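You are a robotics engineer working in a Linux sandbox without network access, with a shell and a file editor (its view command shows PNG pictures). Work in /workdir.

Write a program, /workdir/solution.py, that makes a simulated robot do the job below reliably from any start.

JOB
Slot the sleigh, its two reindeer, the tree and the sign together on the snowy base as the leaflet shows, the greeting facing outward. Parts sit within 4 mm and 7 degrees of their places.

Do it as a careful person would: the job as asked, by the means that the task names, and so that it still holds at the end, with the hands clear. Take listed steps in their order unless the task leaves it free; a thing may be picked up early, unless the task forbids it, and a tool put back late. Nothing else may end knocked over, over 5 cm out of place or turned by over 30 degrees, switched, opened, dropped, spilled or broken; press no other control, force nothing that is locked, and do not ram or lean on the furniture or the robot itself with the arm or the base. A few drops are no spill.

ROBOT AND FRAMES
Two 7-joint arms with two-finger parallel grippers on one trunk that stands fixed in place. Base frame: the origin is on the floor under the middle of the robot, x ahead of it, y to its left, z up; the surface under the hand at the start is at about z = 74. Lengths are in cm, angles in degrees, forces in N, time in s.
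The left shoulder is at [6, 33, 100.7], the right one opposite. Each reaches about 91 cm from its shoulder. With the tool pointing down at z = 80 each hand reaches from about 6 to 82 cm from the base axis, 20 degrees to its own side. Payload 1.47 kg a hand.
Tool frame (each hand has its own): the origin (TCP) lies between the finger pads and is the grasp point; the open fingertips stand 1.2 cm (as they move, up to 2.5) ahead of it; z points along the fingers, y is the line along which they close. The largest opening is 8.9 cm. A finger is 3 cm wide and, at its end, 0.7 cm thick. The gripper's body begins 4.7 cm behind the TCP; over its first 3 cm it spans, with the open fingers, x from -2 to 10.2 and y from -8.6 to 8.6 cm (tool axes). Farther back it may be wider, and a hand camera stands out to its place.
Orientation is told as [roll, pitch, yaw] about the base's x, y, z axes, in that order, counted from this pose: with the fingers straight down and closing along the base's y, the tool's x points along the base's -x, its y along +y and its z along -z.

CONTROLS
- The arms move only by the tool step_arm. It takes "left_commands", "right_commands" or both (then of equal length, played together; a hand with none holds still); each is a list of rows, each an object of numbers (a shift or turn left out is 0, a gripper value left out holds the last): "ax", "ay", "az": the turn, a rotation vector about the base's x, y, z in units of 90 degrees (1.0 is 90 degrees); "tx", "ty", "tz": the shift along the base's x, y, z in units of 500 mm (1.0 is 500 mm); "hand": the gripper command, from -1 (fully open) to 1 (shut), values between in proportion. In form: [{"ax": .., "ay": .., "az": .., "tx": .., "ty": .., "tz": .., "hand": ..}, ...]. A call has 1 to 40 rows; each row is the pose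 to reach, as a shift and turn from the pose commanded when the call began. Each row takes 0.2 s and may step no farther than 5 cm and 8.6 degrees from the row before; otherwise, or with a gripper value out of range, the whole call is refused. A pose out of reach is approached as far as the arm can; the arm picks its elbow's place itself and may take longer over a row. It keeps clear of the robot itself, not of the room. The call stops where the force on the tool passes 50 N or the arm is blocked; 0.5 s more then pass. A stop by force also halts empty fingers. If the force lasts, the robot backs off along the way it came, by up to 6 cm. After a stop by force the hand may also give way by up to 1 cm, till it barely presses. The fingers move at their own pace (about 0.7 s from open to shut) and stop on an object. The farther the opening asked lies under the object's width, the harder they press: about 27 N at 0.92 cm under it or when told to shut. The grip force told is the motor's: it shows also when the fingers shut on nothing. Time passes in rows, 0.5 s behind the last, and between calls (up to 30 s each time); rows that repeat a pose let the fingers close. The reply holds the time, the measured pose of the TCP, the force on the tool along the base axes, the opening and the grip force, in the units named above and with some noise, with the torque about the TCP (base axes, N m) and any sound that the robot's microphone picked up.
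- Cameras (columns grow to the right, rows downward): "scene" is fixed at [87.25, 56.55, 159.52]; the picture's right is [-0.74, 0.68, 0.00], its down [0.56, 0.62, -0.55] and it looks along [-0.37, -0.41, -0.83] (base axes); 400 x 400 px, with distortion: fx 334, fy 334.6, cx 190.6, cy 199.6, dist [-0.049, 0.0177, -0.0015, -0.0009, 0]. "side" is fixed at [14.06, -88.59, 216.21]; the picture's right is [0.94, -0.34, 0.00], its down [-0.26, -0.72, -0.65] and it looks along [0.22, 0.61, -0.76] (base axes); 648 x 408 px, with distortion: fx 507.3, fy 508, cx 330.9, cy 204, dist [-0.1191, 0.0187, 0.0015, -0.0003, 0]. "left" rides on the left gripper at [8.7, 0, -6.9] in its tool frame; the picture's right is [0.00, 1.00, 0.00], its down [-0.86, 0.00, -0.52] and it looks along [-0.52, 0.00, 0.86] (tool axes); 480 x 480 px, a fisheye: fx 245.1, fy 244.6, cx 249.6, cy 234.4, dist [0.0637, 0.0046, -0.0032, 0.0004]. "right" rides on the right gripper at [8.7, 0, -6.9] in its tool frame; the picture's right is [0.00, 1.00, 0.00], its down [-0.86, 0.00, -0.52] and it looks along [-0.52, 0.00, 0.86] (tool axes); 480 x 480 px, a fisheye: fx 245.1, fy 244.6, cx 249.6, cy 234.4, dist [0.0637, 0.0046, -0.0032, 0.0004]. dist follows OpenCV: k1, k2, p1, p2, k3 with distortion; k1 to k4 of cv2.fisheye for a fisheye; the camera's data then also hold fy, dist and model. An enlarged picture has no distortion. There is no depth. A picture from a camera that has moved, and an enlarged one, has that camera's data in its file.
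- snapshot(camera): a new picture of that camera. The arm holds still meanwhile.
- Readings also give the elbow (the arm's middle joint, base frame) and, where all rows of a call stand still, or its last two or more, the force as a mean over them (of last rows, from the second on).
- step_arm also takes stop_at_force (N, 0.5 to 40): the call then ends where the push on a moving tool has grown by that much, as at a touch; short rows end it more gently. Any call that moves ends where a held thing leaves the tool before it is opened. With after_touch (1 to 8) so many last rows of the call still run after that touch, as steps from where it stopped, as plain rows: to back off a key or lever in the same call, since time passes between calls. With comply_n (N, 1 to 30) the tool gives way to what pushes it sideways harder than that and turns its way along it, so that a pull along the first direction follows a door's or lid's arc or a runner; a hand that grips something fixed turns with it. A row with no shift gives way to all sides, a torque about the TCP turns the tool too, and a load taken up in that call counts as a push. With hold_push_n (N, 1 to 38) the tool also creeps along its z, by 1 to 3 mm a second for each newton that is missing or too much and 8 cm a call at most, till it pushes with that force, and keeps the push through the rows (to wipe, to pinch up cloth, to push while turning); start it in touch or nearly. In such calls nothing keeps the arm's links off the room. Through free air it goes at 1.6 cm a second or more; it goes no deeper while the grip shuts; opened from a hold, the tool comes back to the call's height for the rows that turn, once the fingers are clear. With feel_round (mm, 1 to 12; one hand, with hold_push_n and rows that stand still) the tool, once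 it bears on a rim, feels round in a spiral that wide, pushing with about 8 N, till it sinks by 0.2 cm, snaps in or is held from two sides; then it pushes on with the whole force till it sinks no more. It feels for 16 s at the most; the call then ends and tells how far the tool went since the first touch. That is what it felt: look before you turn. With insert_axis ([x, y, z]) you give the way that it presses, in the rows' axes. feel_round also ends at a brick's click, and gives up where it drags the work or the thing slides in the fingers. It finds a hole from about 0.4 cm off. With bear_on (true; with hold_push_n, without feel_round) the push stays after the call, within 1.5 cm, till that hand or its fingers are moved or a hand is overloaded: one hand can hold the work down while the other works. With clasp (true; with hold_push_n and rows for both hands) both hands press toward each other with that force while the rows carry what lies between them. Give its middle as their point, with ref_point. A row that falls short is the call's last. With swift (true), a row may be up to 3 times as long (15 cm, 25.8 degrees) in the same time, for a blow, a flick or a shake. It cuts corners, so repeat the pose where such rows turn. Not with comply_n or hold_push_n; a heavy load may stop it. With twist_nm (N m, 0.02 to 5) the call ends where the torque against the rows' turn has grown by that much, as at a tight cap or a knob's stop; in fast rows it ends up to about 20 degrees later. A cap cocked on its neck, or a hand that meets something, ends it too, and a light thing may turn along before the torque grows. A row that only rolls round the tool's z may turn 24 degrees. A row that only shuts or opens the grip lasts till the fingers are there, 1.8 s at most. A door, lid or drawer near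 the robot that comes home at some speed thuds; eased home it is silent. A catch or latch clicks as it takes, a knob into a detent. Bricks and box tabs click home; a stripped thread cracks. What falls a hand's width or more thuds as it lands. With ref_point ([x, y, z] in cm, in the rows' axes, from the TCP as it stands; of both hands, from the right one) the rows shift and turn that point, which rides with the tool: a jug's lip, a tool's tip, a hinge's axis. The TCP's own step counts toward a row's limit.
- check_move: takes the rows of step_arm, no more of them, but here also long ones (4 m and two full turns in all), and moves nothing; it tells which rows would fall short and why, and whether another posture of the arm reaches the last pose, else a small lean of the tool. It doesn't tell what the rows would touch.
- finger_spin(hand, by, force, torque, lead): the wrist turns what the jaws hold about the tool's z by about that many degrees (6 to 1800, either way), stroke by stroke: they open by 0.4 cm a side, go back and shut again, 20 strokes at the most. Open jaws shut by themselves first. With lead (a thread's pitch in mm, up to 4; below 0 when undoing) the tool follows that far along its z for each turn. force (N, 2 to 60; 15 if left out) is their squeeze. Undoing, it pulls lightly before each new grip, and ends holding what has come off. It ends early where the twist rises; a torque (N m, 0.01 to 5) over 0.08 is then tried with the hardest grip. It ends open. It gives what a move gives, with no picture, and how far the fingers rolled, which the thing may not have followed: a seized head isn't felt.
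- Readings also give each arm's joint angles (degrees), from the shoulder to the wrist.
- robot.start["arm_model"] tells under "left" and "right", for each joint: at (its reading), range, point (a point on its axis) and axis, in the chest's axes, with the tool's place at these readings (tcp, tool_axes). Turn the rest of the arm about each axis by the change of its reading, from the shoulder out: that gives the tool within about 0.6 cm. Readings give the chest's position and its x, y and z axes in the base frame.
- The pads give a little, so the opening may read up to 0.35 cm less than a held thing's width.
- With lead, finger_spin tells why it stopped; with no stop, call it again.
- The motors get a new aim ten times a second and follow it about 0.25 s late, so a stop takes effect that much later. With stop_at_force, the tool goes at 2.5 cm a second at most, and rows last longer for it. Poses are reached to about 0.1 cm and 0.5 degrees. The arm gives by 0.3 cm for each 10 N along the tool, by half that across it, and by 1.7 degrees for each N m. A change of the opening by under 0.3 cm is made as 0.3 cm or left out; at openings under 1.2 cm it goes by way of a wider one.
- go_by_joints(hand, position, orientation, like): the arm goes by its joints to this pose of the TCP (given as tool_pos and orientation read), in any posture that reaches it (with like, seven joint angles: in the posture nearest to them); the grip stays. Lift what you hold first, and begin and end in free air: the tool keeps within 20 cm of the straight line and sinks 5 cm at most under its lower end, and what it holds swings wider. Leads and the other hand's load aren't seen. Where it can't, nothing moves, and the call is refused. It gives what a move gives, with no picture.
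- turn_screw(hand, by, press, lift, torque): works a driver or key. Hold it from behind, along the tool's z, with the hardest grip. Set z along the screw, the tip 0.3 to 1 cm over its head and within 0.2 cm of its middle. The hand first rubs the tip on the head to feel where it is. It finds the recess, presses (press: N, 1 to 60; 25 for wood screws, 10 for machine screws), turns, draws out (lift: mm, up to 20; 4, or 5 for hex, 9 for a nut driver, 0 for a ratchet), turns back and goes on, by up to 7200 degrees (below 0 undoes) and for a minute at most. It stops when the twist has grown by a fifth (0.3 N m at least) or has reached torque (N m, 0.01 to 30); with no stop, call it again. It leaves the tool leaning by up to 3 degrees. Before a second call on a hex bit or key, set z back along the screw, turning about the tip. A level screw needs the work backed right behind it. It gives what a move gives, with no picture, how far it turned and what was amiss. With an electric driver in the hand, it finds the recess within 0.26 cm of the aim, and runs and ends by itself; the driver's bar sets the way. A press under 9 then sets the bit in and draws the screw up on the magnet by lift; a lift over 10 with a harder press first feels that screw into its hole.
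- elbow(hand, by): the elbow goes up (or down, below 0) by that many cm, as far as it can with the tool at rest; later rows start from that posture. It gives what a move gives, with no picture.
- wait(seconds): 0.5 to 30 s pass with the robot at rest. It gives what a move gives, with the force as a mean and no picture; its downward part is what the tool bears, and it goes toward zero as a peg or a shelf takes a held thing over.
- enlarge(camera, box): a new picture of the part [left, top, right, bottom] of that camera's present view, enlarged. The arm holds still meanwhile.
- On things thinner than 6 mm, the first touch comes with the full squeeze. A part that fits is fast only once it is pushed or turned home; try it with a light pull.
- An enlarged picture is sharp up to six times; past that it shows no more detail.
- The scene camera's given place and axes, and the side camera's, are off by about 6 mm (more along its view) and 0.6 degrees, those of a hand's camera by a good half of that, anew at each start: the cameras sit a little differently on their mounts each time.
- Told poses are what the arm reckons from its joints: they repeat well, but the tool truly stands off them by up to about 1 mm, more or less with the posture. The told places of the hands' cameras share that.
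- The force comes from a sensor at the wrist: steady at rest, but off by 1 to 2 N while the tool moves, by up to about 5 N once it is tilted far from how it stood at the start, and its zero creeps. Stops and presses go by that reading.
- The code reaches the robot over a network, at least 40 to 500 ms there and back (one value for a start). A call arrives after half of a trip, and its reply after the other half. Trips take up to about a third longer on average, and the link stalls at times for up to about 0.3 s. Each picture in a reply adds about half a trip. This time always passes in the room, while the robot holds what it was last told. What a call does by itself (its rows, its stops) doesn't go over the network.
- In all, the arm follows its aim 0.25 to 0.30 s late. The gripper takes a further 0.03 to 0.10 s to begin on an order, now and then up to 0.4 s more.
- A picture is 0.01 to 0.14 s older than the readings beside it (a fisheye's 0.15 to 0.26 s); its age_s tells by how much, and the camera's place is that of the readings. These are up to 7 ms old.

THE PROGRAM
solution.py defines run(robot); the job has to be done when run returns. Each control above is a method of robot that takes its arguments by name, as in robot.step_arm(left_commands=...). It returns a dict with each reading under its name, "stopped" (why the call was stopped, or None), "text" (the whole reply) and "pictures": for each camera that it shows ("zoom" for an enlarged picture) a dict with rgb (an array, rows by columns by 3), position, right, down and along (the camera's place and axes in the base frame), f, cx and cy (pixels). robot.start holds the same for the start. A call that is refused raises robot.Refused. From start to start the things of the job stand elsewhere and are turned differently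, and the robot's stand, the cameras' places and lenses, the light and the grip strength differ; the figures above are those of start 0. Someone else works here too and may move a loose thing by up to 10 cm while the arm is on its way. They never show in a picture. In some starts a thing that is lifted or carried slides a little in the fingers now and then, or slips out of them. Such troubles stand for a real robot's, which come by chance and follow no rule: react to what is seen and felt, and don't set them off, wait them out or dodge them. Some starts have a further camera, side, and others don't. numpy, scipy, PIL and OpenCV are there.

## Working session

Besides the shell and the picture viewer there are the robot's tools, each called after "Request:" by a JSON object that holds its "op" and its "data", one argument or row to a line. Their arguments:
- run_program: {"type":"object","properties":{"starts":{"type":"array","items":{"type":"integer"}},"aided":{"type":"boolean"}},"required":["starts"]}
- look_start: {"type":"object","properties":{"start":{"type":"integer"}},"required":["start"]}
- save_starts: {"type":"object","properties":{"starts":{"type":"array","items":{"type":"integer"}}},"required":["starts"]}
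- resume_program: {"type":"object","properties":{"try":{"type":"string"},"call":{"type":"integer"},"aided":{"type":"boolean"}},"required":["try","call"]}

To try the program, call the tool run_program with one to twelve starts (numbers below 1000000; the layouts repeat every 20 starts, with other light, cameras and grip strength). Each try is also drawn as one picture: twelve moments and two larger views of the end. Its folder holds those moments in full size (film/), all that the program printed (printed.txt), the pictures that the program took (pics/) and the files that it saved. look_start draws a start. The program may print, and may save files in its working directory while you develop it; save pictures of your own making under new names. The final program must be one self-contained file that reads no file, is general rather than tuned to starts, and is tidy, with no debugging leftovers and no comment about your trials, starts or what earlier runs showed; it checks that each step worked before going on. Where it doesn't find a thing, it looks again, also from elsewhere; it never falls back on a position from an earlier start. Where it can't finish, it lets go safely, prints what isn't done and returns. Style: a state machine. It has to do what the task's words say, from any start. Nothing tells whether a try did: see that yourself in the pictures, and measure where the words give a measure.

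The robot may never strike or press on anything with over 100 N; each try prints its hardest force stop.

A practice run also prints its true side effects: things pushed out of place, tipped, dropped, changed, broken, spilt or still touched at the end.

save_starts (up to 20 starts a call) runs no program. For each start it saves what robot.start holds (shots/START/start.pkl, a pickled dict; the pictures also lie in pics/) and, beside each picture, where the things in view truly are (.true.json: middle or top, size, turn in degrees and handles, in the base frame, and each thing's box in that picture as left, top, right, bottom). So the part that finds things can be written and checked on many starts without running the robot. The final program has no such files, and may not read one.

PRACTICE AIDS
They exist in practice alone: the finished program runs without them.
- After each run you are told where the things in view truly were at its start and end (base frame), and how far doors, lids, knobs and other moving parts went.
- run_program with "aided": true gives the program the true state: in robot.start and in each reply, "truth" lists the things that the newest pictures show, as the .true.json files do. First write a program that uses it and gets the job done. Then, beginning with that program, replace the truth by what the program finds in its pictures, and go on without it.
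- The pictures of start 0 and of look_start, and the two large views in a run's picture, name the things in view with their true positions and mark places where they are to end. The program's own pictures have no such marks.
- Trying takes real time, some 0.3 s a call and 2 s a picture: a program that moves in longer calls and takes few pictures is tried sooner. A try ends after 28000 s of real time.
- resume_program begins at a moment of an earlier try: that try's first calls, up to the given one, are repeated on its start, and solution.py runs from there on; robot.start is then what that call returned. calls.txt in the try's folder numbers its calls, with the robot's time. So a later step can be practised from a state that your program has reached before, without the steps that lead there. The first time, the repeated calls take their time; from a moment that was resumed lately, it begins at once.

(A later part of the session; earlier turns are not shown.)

```bash
cd /workdir; for s in 0 6 14; do grep -h "DRAG\|ALIGN" runs/011_start$s/log.txt | cut -c1-230; echo; done
```

```text
  53.9 DRAG 15 (-1, 0) 8.88 tool [-0.97 -0.02 -0.11] [-0.03 -1.7   0.2 ] base [-0.1  -0.02 -0.02] 0.0 F [ 5.9  0.6 11.6] True
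  55.5 DRAG 15 (-1, 0) 8.88 tool [-2.43 -0.06 -0.09] [-0.03 -2.    0.2 ] base [-0.16 -0.01  0.01] -0.0 F [ 6.3  1.2 14.9] True
  57.1 DRAG 15 (-1, 0) 8.88 tool [-3.94 -0.14 -0.11] [-0.03 -2.    0.2 ] base [-0.3  -0.05 -0.  ] -0.0 F [ 7.1  1.8 15. ] True
  70.2 DRAG 32 (-1, 0) 8.88 tool [-0.58  0.03 -0.08] [-0.14 -2.   -0.1 ] base [-0.04  0.02 -0.01] -0.0 F [ 6.8  3.9 25.5] True
  71.8 DRAG 32 (-1, 0) 8.88 tool [-1.48 -0.04 -0.14] [-0.17 -3.9   0.2 ] base [ 0.01 -0.    0.  ] -0.0 F [14.   2.8 29.4] True
  73.7 DRAG 32 (-1, 0) 8.88 tool [-2.87 -0.17 -0.02] [-0.18 -4.6   0.1 ] base [ 0.    0.01 -0.02] -0.1 F [0.6 0.1 3.3] True
  86.9 DRAG 25 (0, 1) 8.88 tool [ 0.03  0.4  -0.06] [-0.3  -0.19 -0.2 ] base [-0.01  0.11 -0.07] -0.0 F [ -4.2 -11.2  23.9] True
  88.3 DRAG 25 (0, 1) 8.88 tool [ 0.07  1.55 -0.06] [-0.2 -0.2  0. ] base [-0.02 -0.09  0.  ] -0.1 F [0.  0.8 1.3] True
  89.9 DRAG 25 (0, 1) 8.88 tool [ 0.19  1.69 -0.16] [-0.71 -0.38 -0.5 ] base [-0.05  0.02 -0.05] 0.1 F [ -5.  -11.6  22.4] True
 102.8 DRAG 25 (1, 0) 8.88 tool [ 1.11 -0.21 -0.1 ] [ 0.02  1.1  -0.5 ] base [-0.01 -0.01 -0.03] 0.1 F [-12.2   3.1  23.4] True
 104.3 DRAG 25 (1, 0) 8.88 tool [ 3.27 -0.1  -0.07] [-0.01 -0.4  -0.  ] base [-0.01 -0.01 -0.03] 0.1 F [-2.9  2.1 18. ] False
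 105.9 DRAG 25 (1, 0) 8.88 tool [ 4.33 -0.25 -0.1 ] [ 0.02  1.1  -0.5 ] base [-0.01 -0.01 -0.03] 0.1 F [-13.6   3.4  25.8] False
 119.5 DRAG 25 (0, -1) 0 tool [ 0.48 -0.98  0.  ] [ 0.2 -0.4  0.5] base [ 0.02 -0.1   0.02] 0.1 F [-3.3 11.6 20. ] True
 121.0 DRAG 25 (0, -1) 0 tool [ 0.73 -2.32  0.  ] [ 0.19 -0.7   0.7 ] base [ 0.05 -0.05  0.05] 0.1 F [-2.9 15.6 25.5] True
 122.6 DRAG 25 (0, -1) 0 tool [ 0.76 -4.03  0.  ] [ 0.09 -0.7   0.6 ] base [ 0.05 -0.06  0.03] 0.1 F [-2.  14.4 24. ] True
 135.9 DRAG 25 (-1, 0) 0 tool [-0.25  0.02  0.  ] [-0.01 -1.8   0.3 ] base [-0.    0.02 -0.04] 0.1 F [11.3  1.2 20.6] True
 137.5 DRAG 25 (-1, 0) 0 tool [-1.56  0.02  0.  ] [-0.11 -2.3   0.41] base [ 0.03  0.02 -0.03] 0.0 F [13.8  2.1 24.3] True
 139.0 DRAG 25 (-1, 0) 0 tool [-3.13  0.01 -0.01] [-0.11 -2.4   0.41] base [ 0.02  0.02 -0.01] 0.0 F [13.9  2.4 25.3] True
 150.1 ALIGN 0 [ 0.6 -0.2 -0.4] [ 0.2 -0.1 -0.1] [ 0.   0.3 -0.5] [ 0.1 -0.1 -0.2] [ 0.   0.3 -0.2] [ 0.3  0.2 -1. ] [ 0.1  0.4 -0.5] [ 0.2  0.2 -0.6]
 161.9 ALIGN 0 [-0.3  0.1 -0.9] [-0.1  0.1 -0.2] [-0.1  0.1 -1.2] [-0.1  0.1 -0.3] [ 0.   0.  -0.9] [ 0.3  0.1 -0.5] [ 0.2  0.1 -0.6] [ 0.1  0.3 -1. ]
 171.3 ALIGN 0 [ 0.4 -0.2 -0.3] [0.  0.1 0.2] [-0.1  0.6 -0.6] [0.  0.1 0.3] [ 0.   0.5 -0.3] [-0.3  0.3  0.1] [ 0.5 -0.3 -0.5] [ 0.5  0.2 -0.1]
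 181.2 ALIGN 0 [-0.   0.   0.1] [-0.1 -0.  -0. ] [-0.4 -0.3 -0.6] [-0.1 -0.   0.1] [-0.5 -0.2 -0.4] [-0.3  0.1 -0.1] [-0.  -0.3 -0.6] [-0.1 -0.1 -0.6]
 191.0 ALIGN 0 [-0.2 -0.4 -0.9] [ 0.1 -0.1  0.1] [-0.  -0.5 -0.3] [ 0.1 -0.1  0.1] [-0.  -0.5 -0.1] [-0.2 -0.3 -0.1] [-0.  -0.3 -0.7] [-0.1 -0.6 -0.4]
 200.4 ALIGN 0 [ 0.3  0.6 -0.6] [-0.2 -0.  -0.1] [ 0.5 -0.2 -0.2] [-0.1 -0.  -0.1] [ 0.5 -0.1  0. ] [ 0.2  0.1 -0.9] [-0.2  0.  -0.5] [ 0.1  0.  -0.2]
 210.9 ALIGN 0 [ 0.2  0.1 -0.7] [ 0.1 -0.2 -0.2] [-0.2 -0.1 -0.7] [ 0.1 -0.2 -0.1] [-0.1 -0.1 -0.4] [-0.  -0.1 -0.6] [-0.3 -0.1 -0.3] [-0.  -0.4 -0.2]
 221.5 ALIGN 0.3 [-0.1 -0.1 -0.1] [-0.2 -0.3  0.2] [-0.5  0.1 -0.5] [-0.2 -0.   0.1] [-0.6  0.2 -0.4] [ 1.   0.5 -0.4] [ 0.  -0.3  0.2] [-0.3  0.2 -0.2]
 231.0 ALIGN 0.3 [-0.3 -0.1 -0.2] [ 0.   0.  -0.3] [-0.2 -0.2  0.3] [ 0.   0.  -0.4] [0.7 0.6 0.2] [0.2 0.6 0.2] [-0.2  0.2  0.3] [ 0.1 -0.  -0.6]
 240.0 ALIGN 0.3 [0.2 0.4 0.4] [ 0.2 -0.2 -0.1] [-0.1 -0.4 -0.7] [ 0.2 -0.1 -0.1] [ 0.3 -0.1  0.8] [-0.3 -0.1 -0.6] [-0.1  0.   0.3] [ 0.2 -0.3 -0.3]
 250.2 ALIGN 0.3 [0.1 0.1 0.1] [-0.3  0.1 -0.3] [-0.1 -0.4 -0.1] [ 0.1 -0.  -0.2] [-0.  -0.4  0. ] [-0.   0.3 -0.2] [0.2 0.  0.1] [-0.1  0.   0.9]
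 259.1 ALIGN 0.3 [-0.3 -0.  -0.1] [ 0.1  0.  -0.1] [-0.1 -0.3  0.1] [ 0.1  0.  -0.2] [-0.2 -0.3  0.2] [ 0.3  0.7 -0.1] [-0.2 -0.5 -0.9] [ 0.1 -0.4 -0.3]
 270.1 ALIGN 0.3 [0.2 0.2 0.1] [ 0.  -0.3  0.1] [-0.4  0.2  0.5] [ 0.  -0.3 -0. ] [-0.3  0.3  0.8] [ 0.3  0.1 -0.4] [ 0.6  0.1 -0.2] [0.  0.2 0.1]
 281.2 ALIGN 0.3 [-0.3  0.3  0. ] [ 0.2 -0.3  0.1] [-0.3  0.1 -0.1] [ 0.2 -0.   0.2] [-0.2  0.1  0.2] [ 0.2  0.6 -0.1] [-0.1 -0.2 -0.2] [ 0.2  0.  -0.2]

  52.5 DRAG 15 (-1, 0) 8.88 tool [-1.   -0.11 -0.06] [ 0.12 -1.64 -0.09] base [0.03 0.02 0.02] -0.1 F [ 6.5 -0.8 11.6] True
  54.4 DRAG 15 (-1, 0) 8.88 tool [-2.48 -0.2  -0.08] [ 0.06 -1.77 -0.09] base [-0.02 -0.   -0.  ] -0.0 F [ 7.9 -1.3 13.5] True
  56.3 DRAG 15 (-1, 0) 8.88 tool [-3.95 -0.2  -0.1 ] [ 0.09 -1.87 -0.19] base [-0.02  0.03 -0.02] -0.0 F [ 8.  -1.9 15. ] True
  71.7 DRAG 32 (-1, 0) 8.88 tool [-0.67 -0.21 -0.04] [ 0.25 -2.44  0.22] base [-0.   -0.01  0.  ] 0.0 F [ 7.   0.6 25.9] True
  73.7 DRAG 32 (-1, 0) 8.88 tool [-1.6  -0.31 -0.11] [ 0.29 -4.21  0.25] base [-0.01  0.   -0.02] -0.0 F [14.9 -1.5 28.9] True
  76.1 DRAG 32 (-1, 0) 8.88 tool [-3.02 -0.42  0.07] [ 0.49 -4.88 -0.04] base [-0.14 -0.01 -0.06] -0.1 F [ 0.7 -1.   2.5] True
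  91.0 DRAG 25 (0, 1) 8.88 tool [-0.03  0.13  0.  ] [-0.86 -0.28  0.1 ] base [ 0.02 -0.02 -0.01] 0.0 F [ -0.4 -12.4  21.1] True
  93.1 DRAG 25 (0, 1) 8.88 tool [ 0.04  1.77 -0.2 ] [-0.7  -0.75  0.  ] base [-0.01  0.01  0.01] -0.1 F [  0.4 -12.4  20.2] True
  95.0 DRAG 25 (0, 1) 8.88 tool [ 0.09  3.27 -0.4 ] [-0.7  -0.75 -0.1 ] base [ 0.01  0.02 -0.02] 0.0 F [ -0.4 -13.5  24.6] True
 110.4 DRAG 25 (1, 0) 8.88 tool [ 1.24 -0.18 -0.1 ] [-0.15  1.11 -0.8 ] base [ 0.02 -0.    0.01] 0.0 F [-12.6   4.6  23.4] True
 112.3 DRAG 25 (1, 0) 8.88 tool [ 2.85 -0.26 -0.09] [-0.15  1.11 -0.5 ] base [ 0.1  -0.03  0.01] -0.0 F [-12.    3.2  23.2] True
 114.3 DRAG 25 (1, 0) 8.88 tool [ 4.5  -0.02 -0.1 ] [-0.18  0.89 -0.5 ] base [ 1.63  0.24 -0.  ] 0.3 F [-13.9   5.5  26.9] True
 129.7 DRAG 25 (0, -1) 0 tool [ 0.53 -1.06  0.01] [ 0.22 -0.66  0.1 ] base [ 0.02 -0.07  0.02] -0.0 F [-4.2  9.5 22.9] True
 131.5 DRAG 25 (0, -1) 0 tool [ 0.68 -1.4   0.02] [ 0.38 -0.5   0.2 ] base [-0.01 -0.14  0.01] 0.0 F [ 0.  -0.5  2.1] True
 133.4 DRAG 25 (0, -1) 0 tool [ 1.24 -2.38  0.02] [ 0.64 -1.26  0.6 ] base [ 0.02 -0.11  0.02] 0.0 F [-6.  12.2 23.6] True
 148.3 DRAG 25 (-1, 0) 0 tool [-0.38  0.03  0.06] [-0.32 -1.9   0.02] base [-0.06 -0.    0.04] -0.0 F [12.3  0.2 19.6] True
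 150.2 DRAG 25 (-1, 0) 0 tool [-1.57  0.04  0.02] [-0.32 -2.53  0.03] base [-0.04  0.01 -0.01] 0.0 F [14.8  0.8 25.8] True
 152.2 DRAG 25 (-1, 0) 0 tool [-3.23  0.01  0.03] [-0.25 -2.4   0.02] base [-0.05  0.   -0.02] -0.0 F [14.2  0.9 24.2] True
 165.7 ALIGN 0 [-0.1  0.1  0.1] [-0.1 -0.   0.3] [-0.1  0.3  0.1] [-0.1  0.1  0.3] [-0.1  0.4  0.3] [-0.1  0.6  0. ] [ 0.   0.3 -0.3] [ 0.   0.2 -0.4]
 178.5 ALIGN 0 [0.  0.4 0. ] [-0.1 -0.1 -0. ] [-0.4  0.2 -0.5] [-0.1 -0.1 -0.1] [-0.4  0.3 -0.3] [-0.5  0.2  0.2] [-0.4  0.  -0.3] [-0.1  0.3  0. ]
 189.0 ALIGN 0 [ 0.1 -0.   0.2] [-0.  -0.   0.2] [-0.6  0.4 -0.3] [-0.  -0.   0.2] [-0.5  0.3  0. ] [-0.4  0.4 -0.5] [-0.3  0.4  0.1] [0.2 0.4 0.1]
 199.9 ALIGN 0 [-0.3  0.2 -0.4] [-0.2 -0.1 -0. ] [-0.6  0.7 -0.5] [-0.1 -0.   0.1] [-0.6  0.6 -0.3] [-0.7  0.5 -0.2] [-0.2  0.6 -0.3] [0.1 0.7 0. ]
 210.7 ALIGN 0 [-0.5  0.  -0.4] [ 0.2 -0.1  0.1] [-0.3  0.1 -0.1] [ 0.2 -0.1  0.1] [-0.3  0.1 -0.1] [-0.2  0.1 -0.2] [-0.3  0.1  0. ] [-0.1  0.2 -0.1]
 221.5 ALIGN 0 [-0.4  0.4 -0.2] [ 0.  -0.2  0.1] [-0.5  0.4  0. ] [ 0.  -0.   0.1] [-0.5  0.4  0.1] [0.1 0.5 0. ] [-0.   0.3 -0.3] [-0.   0.3  0. ]
 233.0 ALIGN 0 [-0.1 -0.2  0. ] [ 0.1 -0.1 -0.1] [-0.3  0.6 -0.5] [ 0.1 -0.1 -0.1] [-0.2  0.6 -0.2] [-0.4  0.3  0.1] [-0.1  0.7  0. ] [-0.   0.3  0.2]
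 244.7 ALIGN 0.3 [ 0.2  0.  -0.7] [-0.1  0.4  0.1] [-0.1 -0.2  0.2] [-0.1 -0.1  0.1] [-0.1 -0.1  0.3] [-0.3 -0.2 -0.8] [-0.4  0.2 -0.2] [ 0.1  0.2 -0.2]
 254.9 ALIGN 0.3 [-0.3  0.5 -0.3] [ 0.3 -0.  -0.1] [-0.3 -0.2 -0.2] [ 0.3 -0.  -0.1] [ 0.4 -0.   0. ] [ 0.  -0.4  0.5] [ 0.1 -0.  -0.1] [ 0.1 -0.1  0. ]
 264.6 ALIGN 0.3 [-0.2  0.2  0.4] [ 0.1 -0.1  0. ] [-0.3  0.4 -0.2] [ 0.1 -0.1  0. ] [-0.2  0.3  0. ] [ 0.  -0.2 -0.1] [ 0.5  0.3 -0.2] [-0.3 -0.7  0. ]
 276.0 ALIGN 0.3 [-0.1  0.3  0.5] [ 0.  -0.1  0.2] [-0.4  0.2 -0.2] [ 0.  -0.1  0.2] [-0.3  0.2  0.1] [ 0.3 -0.2  0.2] [ 0.3 -0.3 -0.4] [-0.  -0.1 -0.2]
 286.1 ALIGN 0.3 [-0.1  0.3  0.2] [-0.4  0.   0.2] [ 0.  -0.4 -0.2] [-0.4  0.   0.2] [ 0.2 -0.3  0.1] [-0.4  0.1  0. ] [ 0.2  0.4 -0.3] [ 0.1 -0.   0.2]
 297.7 ALIGN 0.3 [-0.1 -0.2  0.2] [ 0.2 -0.1  0. ] [ 0.   0.2 -0.1] [ 0.1 -0.1 -0.1] [0.  0.1 0. ] [-0.4  0.2 -0.1] [ 0.  -0.  -0.1] [ 0.5 -0.   0.1]
 309.8 ALIGN 0.3 [-0.5  0.1  0. ] [-0.1 -0.   0.2] [-0.3  0.1 -0.1] [-0.2  0.   0.2] [-0.2  0.1  0.1] [ 0.4 -0.3  0. ] [0.4 0.  0.5] [ 0.4  0.2 -0.2]

  60.7 DRAG 15 (-1, 0) 8.88 tool [-0.83  0.13 -0.09] [-0.87 -1.34  0.6 ] base [-0.02  0.    0.  ] -0.0 F [ 6.5  3.  12.4] True
  63.0 DRAG 15 (-1, 0) 8.88 tool [-2.26  0.23 -0.09] [-0.84 -1.48  0.9 ] base [-0.04 -0.01  0.  ] -0.1 F [ 7.5  4.5 14.3] True
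  65.1 DRAG 15 (-1, 0) 8.88 tool [-3.8   0.14 -0.1 ] [-0.89 -1.57  0.8 ] base [-0.07 -0.02 -0.  ] -0.0 F [ 7.5  4.  15.7] True
  81.1 DRAG 32 (-1, 0) 8.88 tool [-0.42  0.28 -0.05] [-1.07 -1.81 -0.  ] base [ 0.02 -0.01  0.04] -0.0 F [ 7.4  6.4 28.4] True
  83.3 DRAG 32 (-1, 0) 8.88 tool [-1.95 -0.17 -0.08] [-1.5  -2.48 -0.  ] base [-1.22 -0.54  0.01] -0.4 F [ 8.8  2.6 32.5] True
  85.5 DRAG 32 (-1, 0) 8.88 tool [-4.1  -0.92 -0.08] [-1.74 -2.45 -0.6 ] base [-3.35 -1.33  0.02] -1.0 F [ 4.4 -5.6 32.9] True
 102.1 DRAG 25 (0, 1) 8.88 tool [-0.27  0.38 -0.03] [-1.32 -1.4  -0.59] base [-0.01 -0.01  0.02] -0.0 F [ -4.7 -10.1  20.3] True
 104.2 DRAG 25 (0, 1) 8.88 tool [-0.3   1.67 -0.16] [-1.49 -1.64 -0.89] base [-0.01 -0.03 -0.01] -0.0 F [ -6.1 -12.5  25.2] True
 106.2 DRAG 25 (0, 1) 8.88 tool [-0.11  2.31 -0.15] [-1.27 -1.68 -0.6 ] base [-0.    0.08 -0.05] 0.1 F [1.4 0.6 2.1] True
 122.2 DRAG 25 (1, 0) 8.88 tool [ 0.9  -0.39 -0.06] [0.5  0.75 0.1 ] base [ 0.01 -0.01  0.03] 0.0 F [-12.9   3.   23.6] True
 124.4 DRAG 25 (1, 0) 8.88 tool [ 2.36 -0.66 -0.06] [0.5  0.75 0.3 ] base [ 0.09 -0.01  0.02] 0.0 F [-14.6   0.6  25.1] True
 126.5 DRAG 25 (1, 0) 8.88 tool [ 4.69 -0.11 -0.06] [0.22 0.33 0.4 ] base [ 0.09 -0.01  0.02] 0.0 F [-7.1  4.9 25.3] False
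 143.8 DRAG 25 (0, -1) 0 tool [ 0.47 -1.18  0.01] [-0.08 -0.31  0.2 ] base [0. 0. 0.] 0.0 F [-2.  12.9 22. ] False
 146.0 DRAG 25 (0, -1) 0 tool [ 0.55 -2.49  0.02] [ 0.11 -0.19  0.3 ] base [0. 0. 0.] 0.0 F [-4.1 18.8 27.8] False
 148.2 DRAG 25 (0, -1) 0 tool [ 0.1  -4.4   0.01] [ 0.19  0.11 -0.1 ] base [0. 0. 0.] 0.0 F [-11.5  19.3  32.3] False
 164.1 DRAG 25 (-1, 0) 0 tool [-0.26  0.04  0.01] [-0.83 -1.61  0.69] base [0. 0. 0.] 0.0 F [10.4  4.  20.7] False
 166.3 DRAG 25 (-1, 0) 0 tool [-1.42 -0.02  0.03] [-1.15 -2.11  0.99] base [0. 0. 0.] 0.0 F [14.9  3.8 25.9] False
 168.5 DRAG 25 (-1, 0) 0 tool [-3.1  -0.09  0.03] [-1.24 -2.06  0.89] base [0. 0. 0.] 0.0 F [14.8  2.1 24.1] False
 183.0 ALIGN 0 [ 0.1  0.7 -0.1] [-0.1 -0.  -0.2] [ 0.4 -0.2 -0.7] [ 0.  -0.  -0.2] [ 0.5 -0.2 -0.4] [ 0.7 -0.3 -0.4] [ 0.4  0.6 -0.4] [ 0.9  0.4 -0.3]
 196.7 ALIGN 0 [ 0.2  0.6 -0.2] [ 0.1 -0.2  0. ] [ 0.1 -0.8  0.1] [ 0.1 -0.2 -0.1] [ 0.1 -0.6  0.3] [ 0.2 -0.5  0. ] [ 0.4 -0.3 -0.3] [ 0.7 -0.2 -0.1]
 207.7 ALIGN 0 [0.3 0.1 0. ] [-0.1 -0.3  0.1] [ 0.1  0.2 -0.3] [-0.1 -0.1  0.1] [0.3 0.2 0. ] [0.3 0.2 0.1] [ 0.2  0.3 -0.3] [0.2 0.1 0. ]
 219.3 ALIGN 0 [ 0.7 -0.1 -0.4] [-0.1 -0.  -0. ] [0.5 0.2 0.2] [-0.1 -0.   0.1] [0.5 0.2 0.3] [ 0.5  0.  -0.1] [ 0.7  0.2 -0.1] [ 0.3  0.4 -0.3]
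 230.8 ALIGN 0 [0.4 0.4 0.1] [-0.  -0.1  0.1] [-0.2  0.2 -0.7] [-0.  -0.1  0.1] [-0.1  0.2 -0.4] [ 0.6 -0.2 -0.7] [ 0.3 -0.1 -0.4] [ 0.5 -0.2  0.3]
 241.6 ALIGN 0 [ 0.3  0.3 -0.4] [ 0.2 -0.2 -0. ] [ 0.4 -0.6 -0.2] [ 0.2 -0.1 -0. ] [ 0.4 -0.4  0. ] [ 0.3 -0.2 -0.3] [ 0.2 -0.1 -0.5] [ 0.8 -0.3 -0.2]
 253.3 ALIGN 0 [ 0.1  0.3 -0.2] [ 0.  -0.1  0.2] [ 0.2  0.4 -0.5] [ 0.  -0.1  0.3] [ 0.4  0.3 -0.1] [ 0.4  0.2 -0.3] [ 0.3  0.2 -0.5] [ 0.4 -0.  -0.6]
 265.6 ALIGN 0.3 [0.3 0.4 0.7] [-0.2 -0.2 -0. ] [ 0.3  0.  -0.3] [-0.1 -0.  -0.1] [ 0.3  0.1 -0.1] [0.3 0.  0.5] [-0.3 -0.7 -0.3] [-0.1  0.6  0.5]
 276.2 ALIGN 0.3 [-0.6  0.2  0.1] [0.2 0.1 0. ] [-0.2 -0.2  0. ] [0.2 0.1 0. ] [-0.2 -0.2  0.1] [ 0.3  0.3 -0.2] [ 0.6  0.2 -0.1] [-0.4 -0.4 -0.2]
 286.7 ALIGN 0.3 [-0.2  0.  -0.5] [-0.2 -0.  -0.1] [ 0.2 -0.5  0.3] [-0.1 -0.  -0.1] [ 0.2 -0.4  0.6] [-0.5  0.7 -0.2] [-0.4  0.3  0.4] [-0.1  0.5  0.3]
 298.4 ALIGN 0.3 [-0.  -0.3 -0.1] [ 0.1 -0.3  0.4] [ 0.1  0.2 -0.1] [ 0.2 -0.1  0.1] [-0.  -0.5  0. ] [-0.1  0.1 -0.4] [ 0.1 -0.1  0. ] [0.3 0.2 0.2]
 308.6 ALIGN 0.3 [-0.1 -0.   0.2] [-0.2  0.  -0.2] [-0.4  0.1 -0.4] [-0.1 -0.  -0.3] [-0.3 -0.  -0.2] [0.2 0.1 0.2] [ 0.2  0.1 -0.5] [ 0.2  0.1 -0.1]
 321.0 ALIGN 0.3 [-0.4 -0.2  0.5] [ 0.3 -0.1 -0.2] [ 0.1 -0.2  0.2] [0.3 0.  0.2] [ 0.2 -0.1  0.4] [-0.1  0.3 -0.2] [ 0.2  0.2 -0.5] [ 0.2 -0.  -0.1]
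 333.6 ALIGN 0.3 [-0.2 -0.1  0.2] [0.  0.  0.2] [-0.9 -0.1  0. ] [0.  0.  0.3] [0.8 0.3 0.2] [-0.2 -0.5  0. ] [-0.2 -0.3  0.6] [-0.1 -0.6 -0.5]
```

```bash
cd /workdir; for s in 1 5; do awk '/ (AIM|INSERT|RELEASE|CHOOSE|APPROACH|GRIP|CARRY|TROUBLE)/{st=$2} st=="RELEASE" && /fit/ && !/ base /' runs/010_start$s/log.txt | cut -c1-200 | sed 's/sup.*//'; echo; done;  for s in 1 5; do awk '/ (AIM|INSERT|RELEASE|CHOOSE|APPROACH|GRIP|CARRY|TROUBLE)/{st=$2} st=="AIM" && /fit/' runs/010_start$s/log.txt | cut -c1-200 | sed 's/sup.*//'; echo; done
```

```text
 127.5    fit [16] wall 1 x [-0.01  0.02  0.02  0.11  0.19 -0.08] sp [0.01 0.01 0.02 0.07 0.12 0.06] share 0.96 973 
 167.5    fit [20] wall 1 x [ 0.02  0.    0.06 -0.17  0.22 -0.04] sp [0.01 0.01 0.02 0.07 0.13 0.06] share 0.96 971 
 202.7    fit [24] bearer 1 x [ 0.   -0.01  0.02  0.36 -0.26 -0.5 ] sp [0.04 0.04 0.11 0.62 1.25 0.53] share 1.00 111 
 235.5    fit [28] bearer 1 x [ 0.01  0.01  0.03  0.24 -0.08 -0.21] sp [0.04 0.04 0.11 0.59 1.27 0.54] share 1.00 112 
 301.1    fit [32] seat 1 x [-0.01 -0.    0.04  1.55 -0.58 -0.13] sp [0.03 0.04 0.07 1.23 0.84 0.56] share 0.74 113 
 355.9    fit [36] backrest 1 x [-0.01 -0.02  0.02  0.23  0.32 -0.12] sp [0.03 0.03 0.04 0.33 0.43 0.29] share 0.98 186 
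 406.9    fit [40] dashboard 1 x [ 0.01  0.01  0.15  0.52 -0.11 -0.12] sp [0.03 0.03 0.08 0.31 0.71 0.29] share 0.99 170 
 454.1    fit [44] leg 1 x [-0.    0.04 -0.11  1.53  0.01  0.67] sp [0.04 0.03 0.11 0.37 0.65 0.42] share 0.99 194 
 489.1    fit [48] leg 1 x [ 0.    0.03 -0.15 -0.17  0.38  0.67] sp [0.04 0.03 0.11 0.38 0.63 0.44] share 0.98 194 
 525.4    fit [52] leg 1 x [ 0.01  0.01 -0.09 -0.25  0.14  0.39] sp [0.04 0.03 0.11 0.39 0.63 0.43] share 0.99 197 
 565.8    fit [56] leg 1 x [ 0.01  0.02 -0.1  -0.22  0.21  0.65] sp [0.04 0.03 0.11 0.38 0.62 0.43] share 0.99 196 
 612.0    fit [60] body 1 x [-0.04  0.04 -0.09 -0.23 -0.84 -0.4 ] sp [0.04 0.03 0.06 0.37 0.33 0.19] share 0.97 232 
 654.8    fit [64] body 1 x [-0.02  0.04 -0.1  -0.16 -0.76 -0.04] sp [0.04 0.03 0.06 0.34 0.32 0.18] share 0.97 232 
 687.1    fit [68] antlers 1 x [-0.   -0.02  0.01 -0.24 -0.21 -0.23] sp [0.04 0.03 0.05 0.34 0.37 0.24] share 0.92 246 
 721.7    fit [72] antlers 1 x [-0.01  0.02 -0.05 -0.21 -0.07  0.41] sp [0.04 0.03 0.05 0.35 0.38 0.25] share 0.93 245 
 770.9    fit [76] short tree 1 x [ 0.02 -0.04  0.07 -2.29 -0.37 -0.1 ] sp [0.04 0.03 0.08 0.22 0.27 0.24] share 0.98 282 
 845.1    fit [80] tall tree 1 x [-0.01 -0.02  0.04  0.02  0.11 -0.43] sp [0.04 0.03 0.08 0.3  0.3  0.42] share 0.92 291 
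 887.5    fit [84] star 1 x [ 0.01  0.01 -0.01  0.02  0.55  0.03] sp [0.04 0.03 0.05 0.6  0.91 0.61] share 0.96 115 
 925.6    fit [88] sign 1 x [ 0.02 -0.    0.02 -0.35  0.25 -0.18] sp [0.04 0.03 0.11 0.55 0.87 0.26] share 0.98 178 

 124.0    fit [16] wall 1 x [-0.    0.01 -0.02  0.17  0.06  0.04] sp [0.02 0.01 0.03 0.08 0.1  0.06] share 0.95 977 
 165.1    fit [20] wall 1 x [-0.02 -0.02  0.04 -0.57  0.07 -0.03] sp [0.02 0.01 0.03 0.08 0.1  0.06] share 0.94 963 
 200.1    fit [24] bearer 1 x [-0.01  0.01 -0.02  0.97  0.42  0.18] sp [0.04 0.04 0.1  0.62 1.19 0.5 ] share 0.96 113 
 228.4    fit [28] bearer 1 x [ 0.   -0.01  0.06  1.22 -0.5   0.12] sp [0.04 0.04 0.11 0.66 1.25 0.52] share 0.92 107 
 263.2    fit [32] seat 1 x [-0.   -0.01  0.08 -0.38 -0.29 -0.13] sp [0.03 0.04 0.08 1.44 0.9  0.61] share 0.73 112 
 296.7    fit [36] backrest 1 x [ 0.01  0.02 -0.01  0.5  -0.7   0.15] sp [0.03 0.03 0.04 0.24 0.45 0.26] share 0.94 200 
 361.5    fit [40] dashboard 1 x [-0.02  0.02  0.13  1.4  -0.3  -0.2 ] sp [0.03 0.03 0.09 0.32 0.74 0.33] share 0.85 161 
 394.0    fit [44] leg 1 x [-0.01 -0.   -0.02 -0.42 -0.23 -0.34] sp [0.04 0.03 0.11 0.42 0.64 0.43] share 0.99 196 
 424.9    fit [48] leg 1 x [ 0.02 -0.02 -0.04 -1.21  0.34  0.31] sp [0.04 0.03 0.11 0.42 0.63 0.43] share 0.99 196 
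 457.1    fit [52] leg 1 x [ 0.    0.01  0.02  1.81 -0.02  0.35] sp [0.04 0.03 0.11 0.4  0.71 0.4 ] share 0.99 196 
 489.4    fit [56] leg 1 x [-0.    0.   -0.07 -1.81  0.07  0.27] sp [0.04 0.03 0.11 0.41 0.61 0.44] share 0.99 192 
 526.6    fit [60] body 1 x [-0.   -0.02 -0.02 -0.07 -0.57 -0.21] sp [0.04 0.03 0.06 0.29 0.31 0.17] share 0.96 228 
 568.3    fit [64] body 1 x [ 0.02 -0.02 -0.03 -0.21 -0.78 -0.56] sp [0.04 0.03 0.07 0.29 0.34 0.16] share 0.93 228 
 598.1    fit [68] antlers 1 x [ 0.01  0.01  1.12  3.62 -1.42  1.08] sp [0.04 0.03 0.08 0.65 0.7  0.46] share 0.32 244 
 623.7    fit [72] antlers 1 x [ 0.01 -0.02 -0.07 -1.68 -0.06 -0.68] sp [0.04 0.03 0.05 0.36 0.39 0.24] share 0.95 245 
 664.3    fit [76] short tree 1 x [ 0.01  0.01  0.11  0.58 -0.49 -0.09] sp [0.04 0.03 0.08 0.2  0.29 0.24] share 0.97 277 
 704.1    fit [80] tall tree 1 x [-0.01  0.05  0.02  0.47 -0.2   0.22] sp [0.04 0.03 0.08 0.21 0.29 0.33] share 0.95 233 
 735.7    fit [84] star 1 x [ 0.01 -0.01  0.01  0.22  0.13  0.31] sp [0.04 0.03 0.05 0.53 0.82 0.57] share 0.98 112 
 778.9    fit [92] sign 1 x [-0.02 -0.02 -0.04 -0.56  0.16 -0.01] sp [0.04 0.03 0.11 0.73 0.83 0.26] share 0.98 172 

 117.6    fit [15] base 1 x [-0.01  0.04  0.01  0.11] sp [0.02 0.01 0.01 0.05] share 0.94 214 
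 117.6    fit [15] wall 1 x [ 0.   -0.1  -0.04] sp [0.01 0.06 0.05] share 0.99 130 
 154.6    fit [19] base 2 x [ 0.05  0.01 -0.   -0.02] sp [0.   0.   0.01 0.02] share 0.98 967 
 154.6    fit [19] wall 1 x [ 0.   -0.04 -0.02] sp [0.   0.06 0.04] share 0.99 144 
 191.4    fit [23] base 3 x [ 0.03 -0.06  0.03 -0.02] sp [0.   0.   0.01 0.02] share 0.97 1096 
 191.4    fit [23] bearer 1 x [-0.   -0.02  0.04] sp [0.01 0.27 0.14] share 1.00 44 
 224.3    fit [27] base 4 x [ 0.04  0.02  0.05 -0.02] sp [0.   0.   0.01 0.03] share 0.99 1104 
 224.3    fit [27] bearer 1 x [-0.01  0.01  0.2 ] sp [0.01 0.28 0.13] share 0.93 44 
 267.7    fit [31] base 5 x [-0.01  0.   -0.02 -0.01] sp [0.   0.   0.01 0.03] share 0.97 780 
 267.7    fit [31] seat 1 x [-0.01 -0.02 -0.18] sp [0.01 0.01 0.15] share 0.82 217 
 340.5    fit [35] base 6 x [0.02 0.02 0.02 0.03] sp [0.   0.01 0.01 0.03] share 0.96 1039 
 340.5    fit [35] backrest 1 x [0.01 0.11 0.02] sp [0.02 0.2  0.29] share 0.96 51 
 394.8    fit [39] base 7 x [0.   0.01 0.01 0.03] sp [0.   0.   0.01 0.03] share 0.93 739 
 394.8    fit [39] dashboard 1 x [-0.    0.    0.08] sp [0.01 0.29 0.16] share 0.93 27 
 443.4    fit [43] base 8 x [ 0.   -0.    0.04 -0.07] sp [0.   0.01 0.01 0.04] share 0.96 647 
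 443.4    fit [43] leg 1 x [ 0.  0. -0.] sp [0.02 0.29 0.3 ] share 1.00 26 
 479.0    fit [47] base 9 x [0.02 0.02 0.03 0.02] sp [0.   0.01 0.01 0.05] share 0.76 564 
 479.0    fit [47] leg 1 x [ 0.02  0.   -0.  ] sp [0.02 0.29 0.3 ] share 1.00 26 
 514.7    fit [51] base 10 x [ 0.01 -0.02  0.01 -0.02] sp [0.   0.01 0.01 0.04] share 0.91 689 
 514.7    fit [51] leg 1 x [ 0.02  0.01 -0.  ] sp [0.02 0.29 0.3 ] share 1.00 26 
 551.4    fit [55] base 11 x [-0.04 -0.01 -0.   -0.01] sp [0.   0.01 0.01 0.04] share 0.94 656 
 551.4    fit [55] leg 1 x [-0. -0. -0.] sp [0.01 0.28 0.3 ] share 1.00 26 
 597.1    fit [59] base 12 x [-0.   -0.    0.03 -0.07] sp [0.01 0.01 0.02 0.05] share 0.91 435 
 597.1    fit [59] body 1 x [ 0.01  0.01 -0.  ] sp [0.02 0.29 0.29] share 0.51 43 
 640.4    fit [63] base 13 x [-0.01 -0.05 -0.01  0.04] sp [0.01 0.01 0.02 0.04] share 0.92 447 
 640.4    fit [63] body 1 x [-0.02 -0.02  0.11] sp [0.01 0.28 0.1 ] share 0.76 55 
 676.8    fit [67] base 14 x [-0.07  0.01  0.03  0.02] sp [0.   0.01 0.01 0.03] share 0.94 770 
 676.8    fit [67] antlers 1 x [-0.01 -0.02  0.  ] sp [0.01 0.23 0.28] share 0.83 58 
 711.6    fit [71] base 15 x [-0.01 -0.03 -0.01 -0.01] sp [0.01 0.01 0.01 0.04] share 0.96 800 
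 711.6    fit [71] antlers 1 x [-0.02 -0.12 -0.01] sp [0.01 0.23 0.28] share 0.77 60 
 756.7    fit [75] base 16 x [ 0.04  0.02  0.01 -0.03] sp [0.   0.   0.01 0.03] share 0.91 833 
 756.7    fit [75] short tree 1 x [-0.01 -0.05 -0.01] sp [0.01 0.19 0.28] share 1.00 75 
 797.2    fit [79] base 17 x [-0.02  0.03 -0.03  0.01] sp [0.01 0.01 0.02 0.05] share 0.87 601 
 797.2    fit [79] tall tree 1 x [-0.   -0.05 -0.03] sp [0.01 0.14 0.28] share 0.94 109 
 873.4    fit [83] base 18 x [-0.01  0.01  0.02  0.05] sp [0.02 0.01 0.02 0.05] share 0.91 310 
 873.4    fit [83] star 1 x [ 0.01 -0.   -0.01] sp [0.01 0.3  0.3 ] share 0.95 22 
 913.5    fit [87] base 19 x [ 0.04 -0.01  0.09 -0.01] sp [0.01 0.   0.01 0.04] share 0.89 429 
 913.5    fit [87] sign 1 x [ 0.   -0.02  0.  ] sp [0.01 0.25 0.09] share 0.95 80 

 115.1    fit [15] base 1 x [-0.02  0.02  0.07 -0.07] sp [0.02 0.01 0.01 0.05] share 0.94 258 
 115.1    fit [15] wall 1 x [-0.04  0.05 -0.12] sp [0.01 0.04 0.04] share 0.80 108 
 154.7    fit [19] base 2 x [-0.02  0.05  0.05 -0.06] sp [0.   0.   0.01 0.02] share 0.97 1011 
 154.7    fit [19] wall 1 x [-0.04  0.07 -0.12] sp [0.   0.04 0.03] share 0.76 118 
 189.2    fit [23] base 3 x [ 0.02  0.02 -0.01 -0.06] sp [0.   0.01 0.01 0.03] share 0.89 1103 
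 189.2    fit [23] bearer 1 x [-0.01  0.03  0.2 ] sp [0.01 0.28 0.23] share 0.95 39 
 219.4    fit [27] base 4 x [-0.01 -0.03  0.08 -0.09] sp [0.   0.   0.01 0.03] share 0.96 1101 
 219.4    fit [27] bearer 1 x [-0.02  0.06  0.12] sp [0.02 0.27 0.27] share 0.90 42 
 253.2    fit [31] base 5 x [-0.03  0.01  0.01  0.43] sp [0.   0.   0.01 0.03] share 0.99 826 
 253.2    fit [31] seat 1 x [ 0.03  0.03 -0.15] sp [0.01 0.01 0.16] share 0.85 210 
 286.5    fit [35] base 6 x [-0.08 -0.05  0.08  0.08] sp [0.   0.01 0.01 0.03] share 0.95 1050 
 286.5    fit [35] backrest 1 x [-0.02 -0.    0.03] sp [0.01 0.17 0.24] share 1.00 57 
 334.1    fit [39] base 7 x [-0.02  0.05  0.03 -0.04] sp [0.   0.   0.01 0.03] share 0.91 831 
 334.1    fit [39] dashboard 1 x [-0.03 -0.   -0.13] sp [0.01 0.3  0.19] share 0.87 30 
 385.6    fit [43] base 8 x [ 0.01 -0.01 -0.01  0.05] sp [0.   0.01 0.01 0.04] share 0.95 855 
 385.6    fit [43] leg 1 x [-0.02 -0.01 -0.  ] sp [0.01 0.28 0.3 ] share 1.00 28 
 415.7    fit [47] base 9 x [0.01 0.04 0.01 0.07] sp [0.   0.01 0.01 0.05] share 0.96 592 
 415.7    fit [47] leg 1 x [ 0.02  0.   -0.  ] sp [0.01 0.28 0.3 ] share 1.00 28 
 446.3    fit [51] base 10 x [ 0.03  0.01  0.01 -0.  ] sp [0.   0.01 0.01 0.04] share 0.95 702 
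 446.3    fit [51] leg 1 x [ 0.01 -0.02 -0.  ] sp [0.01 0.28 0.3 ] share 1.00 28 
 479.5    fit [55] base 11 x [0.   0.02 0.01 0.08] sp [0.01 0.01 0.01 0.04] share 0.86 698 
 479.5    fit [55] leg 1 x [ 0.01 -0.   -0.  ] sp [0.01 0.28 0.3 ] share 1.00 26 
 517.5    fit [59] base 12 x [-0.06  0.01 -0.03  0.02] sp [0.01 0.01 0.02 0.05] share 0.89 402 
 517.5    fit [59] body 1 x [-0.03  0.01 -0.02] sp [0.02 0.29 0.29] share 0.35 55 
 552.0    fit [63] base 13 x [0.02 0.04 0.06 0.07] sp [0.01 0.01 0.02 0.05] share 0.96 402 
 552.0    fit [63] body 1 x [-0.06 -0.06  0.27] sp [0.01 0.28 0.14] share 0.56 55 
 588.3    fit [67] base 14 x [0.03 0.02 0.03 0.01] sp [0.   0.01 0.01 0.03] share 0.94 803 
 588.3    fit [67] antlers 1 x [ 0.01 -0.03 -0.  ] sp [0.01 0.24 0.28] share 0.66 59 
 616.4    fit [71] base 15 x [-0.02 -0.01 -0.    0.06] sp [0.01 0.01 0.02 0.04] share 0.87 808 
 616.4    fit [71] antlers 1 x [ 0.02 -0.07  0.01] sp [0.01 0.23 0.23] share 0.54 85 
 653.7    fit [75] base 16 x [ 0.06  0.08  0.05 -0.13] sp [0.   0.01 0.01 0.04] share 0.82 801 
 653.7    fit [75] short tree 1 x [-0.02  0.13 -0.  ] sp [0.01 0.2  0.28] share 1.00 76 
 684.2    fit [79] base 17 x [-0.02  0.05 -0.03 -0.08] sp [0.01 0.01 0.02 0.05] share 0.94 614 
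 684.2    fit [79] tall tree 1 x [-0.02  0.14 -0.03] sp [0.01 0.14 0.28] share 1.00 113 
 726.0    fit [83] base 18 x [-0.08  0.05  0.02 -0.02] sp [0.01 0.01 0.01 0.06] share 0.85 556 
 726.0    fit [83] star 1 x [-0.03  0.06  0.03] sp [0.01 0.29 0.3 ] share 0.81 31 
 769.5    fit [91] base 19 x [-0.02  0.06 -0.07 -0.05] sp [0.01 0.01 0.01 0.04] share 0.89 256 
 769.5    fit [91] sign 1 x [-0.02  0.08  0.08] sp [0.01 0.25 0.12] share 0.67 102 
```

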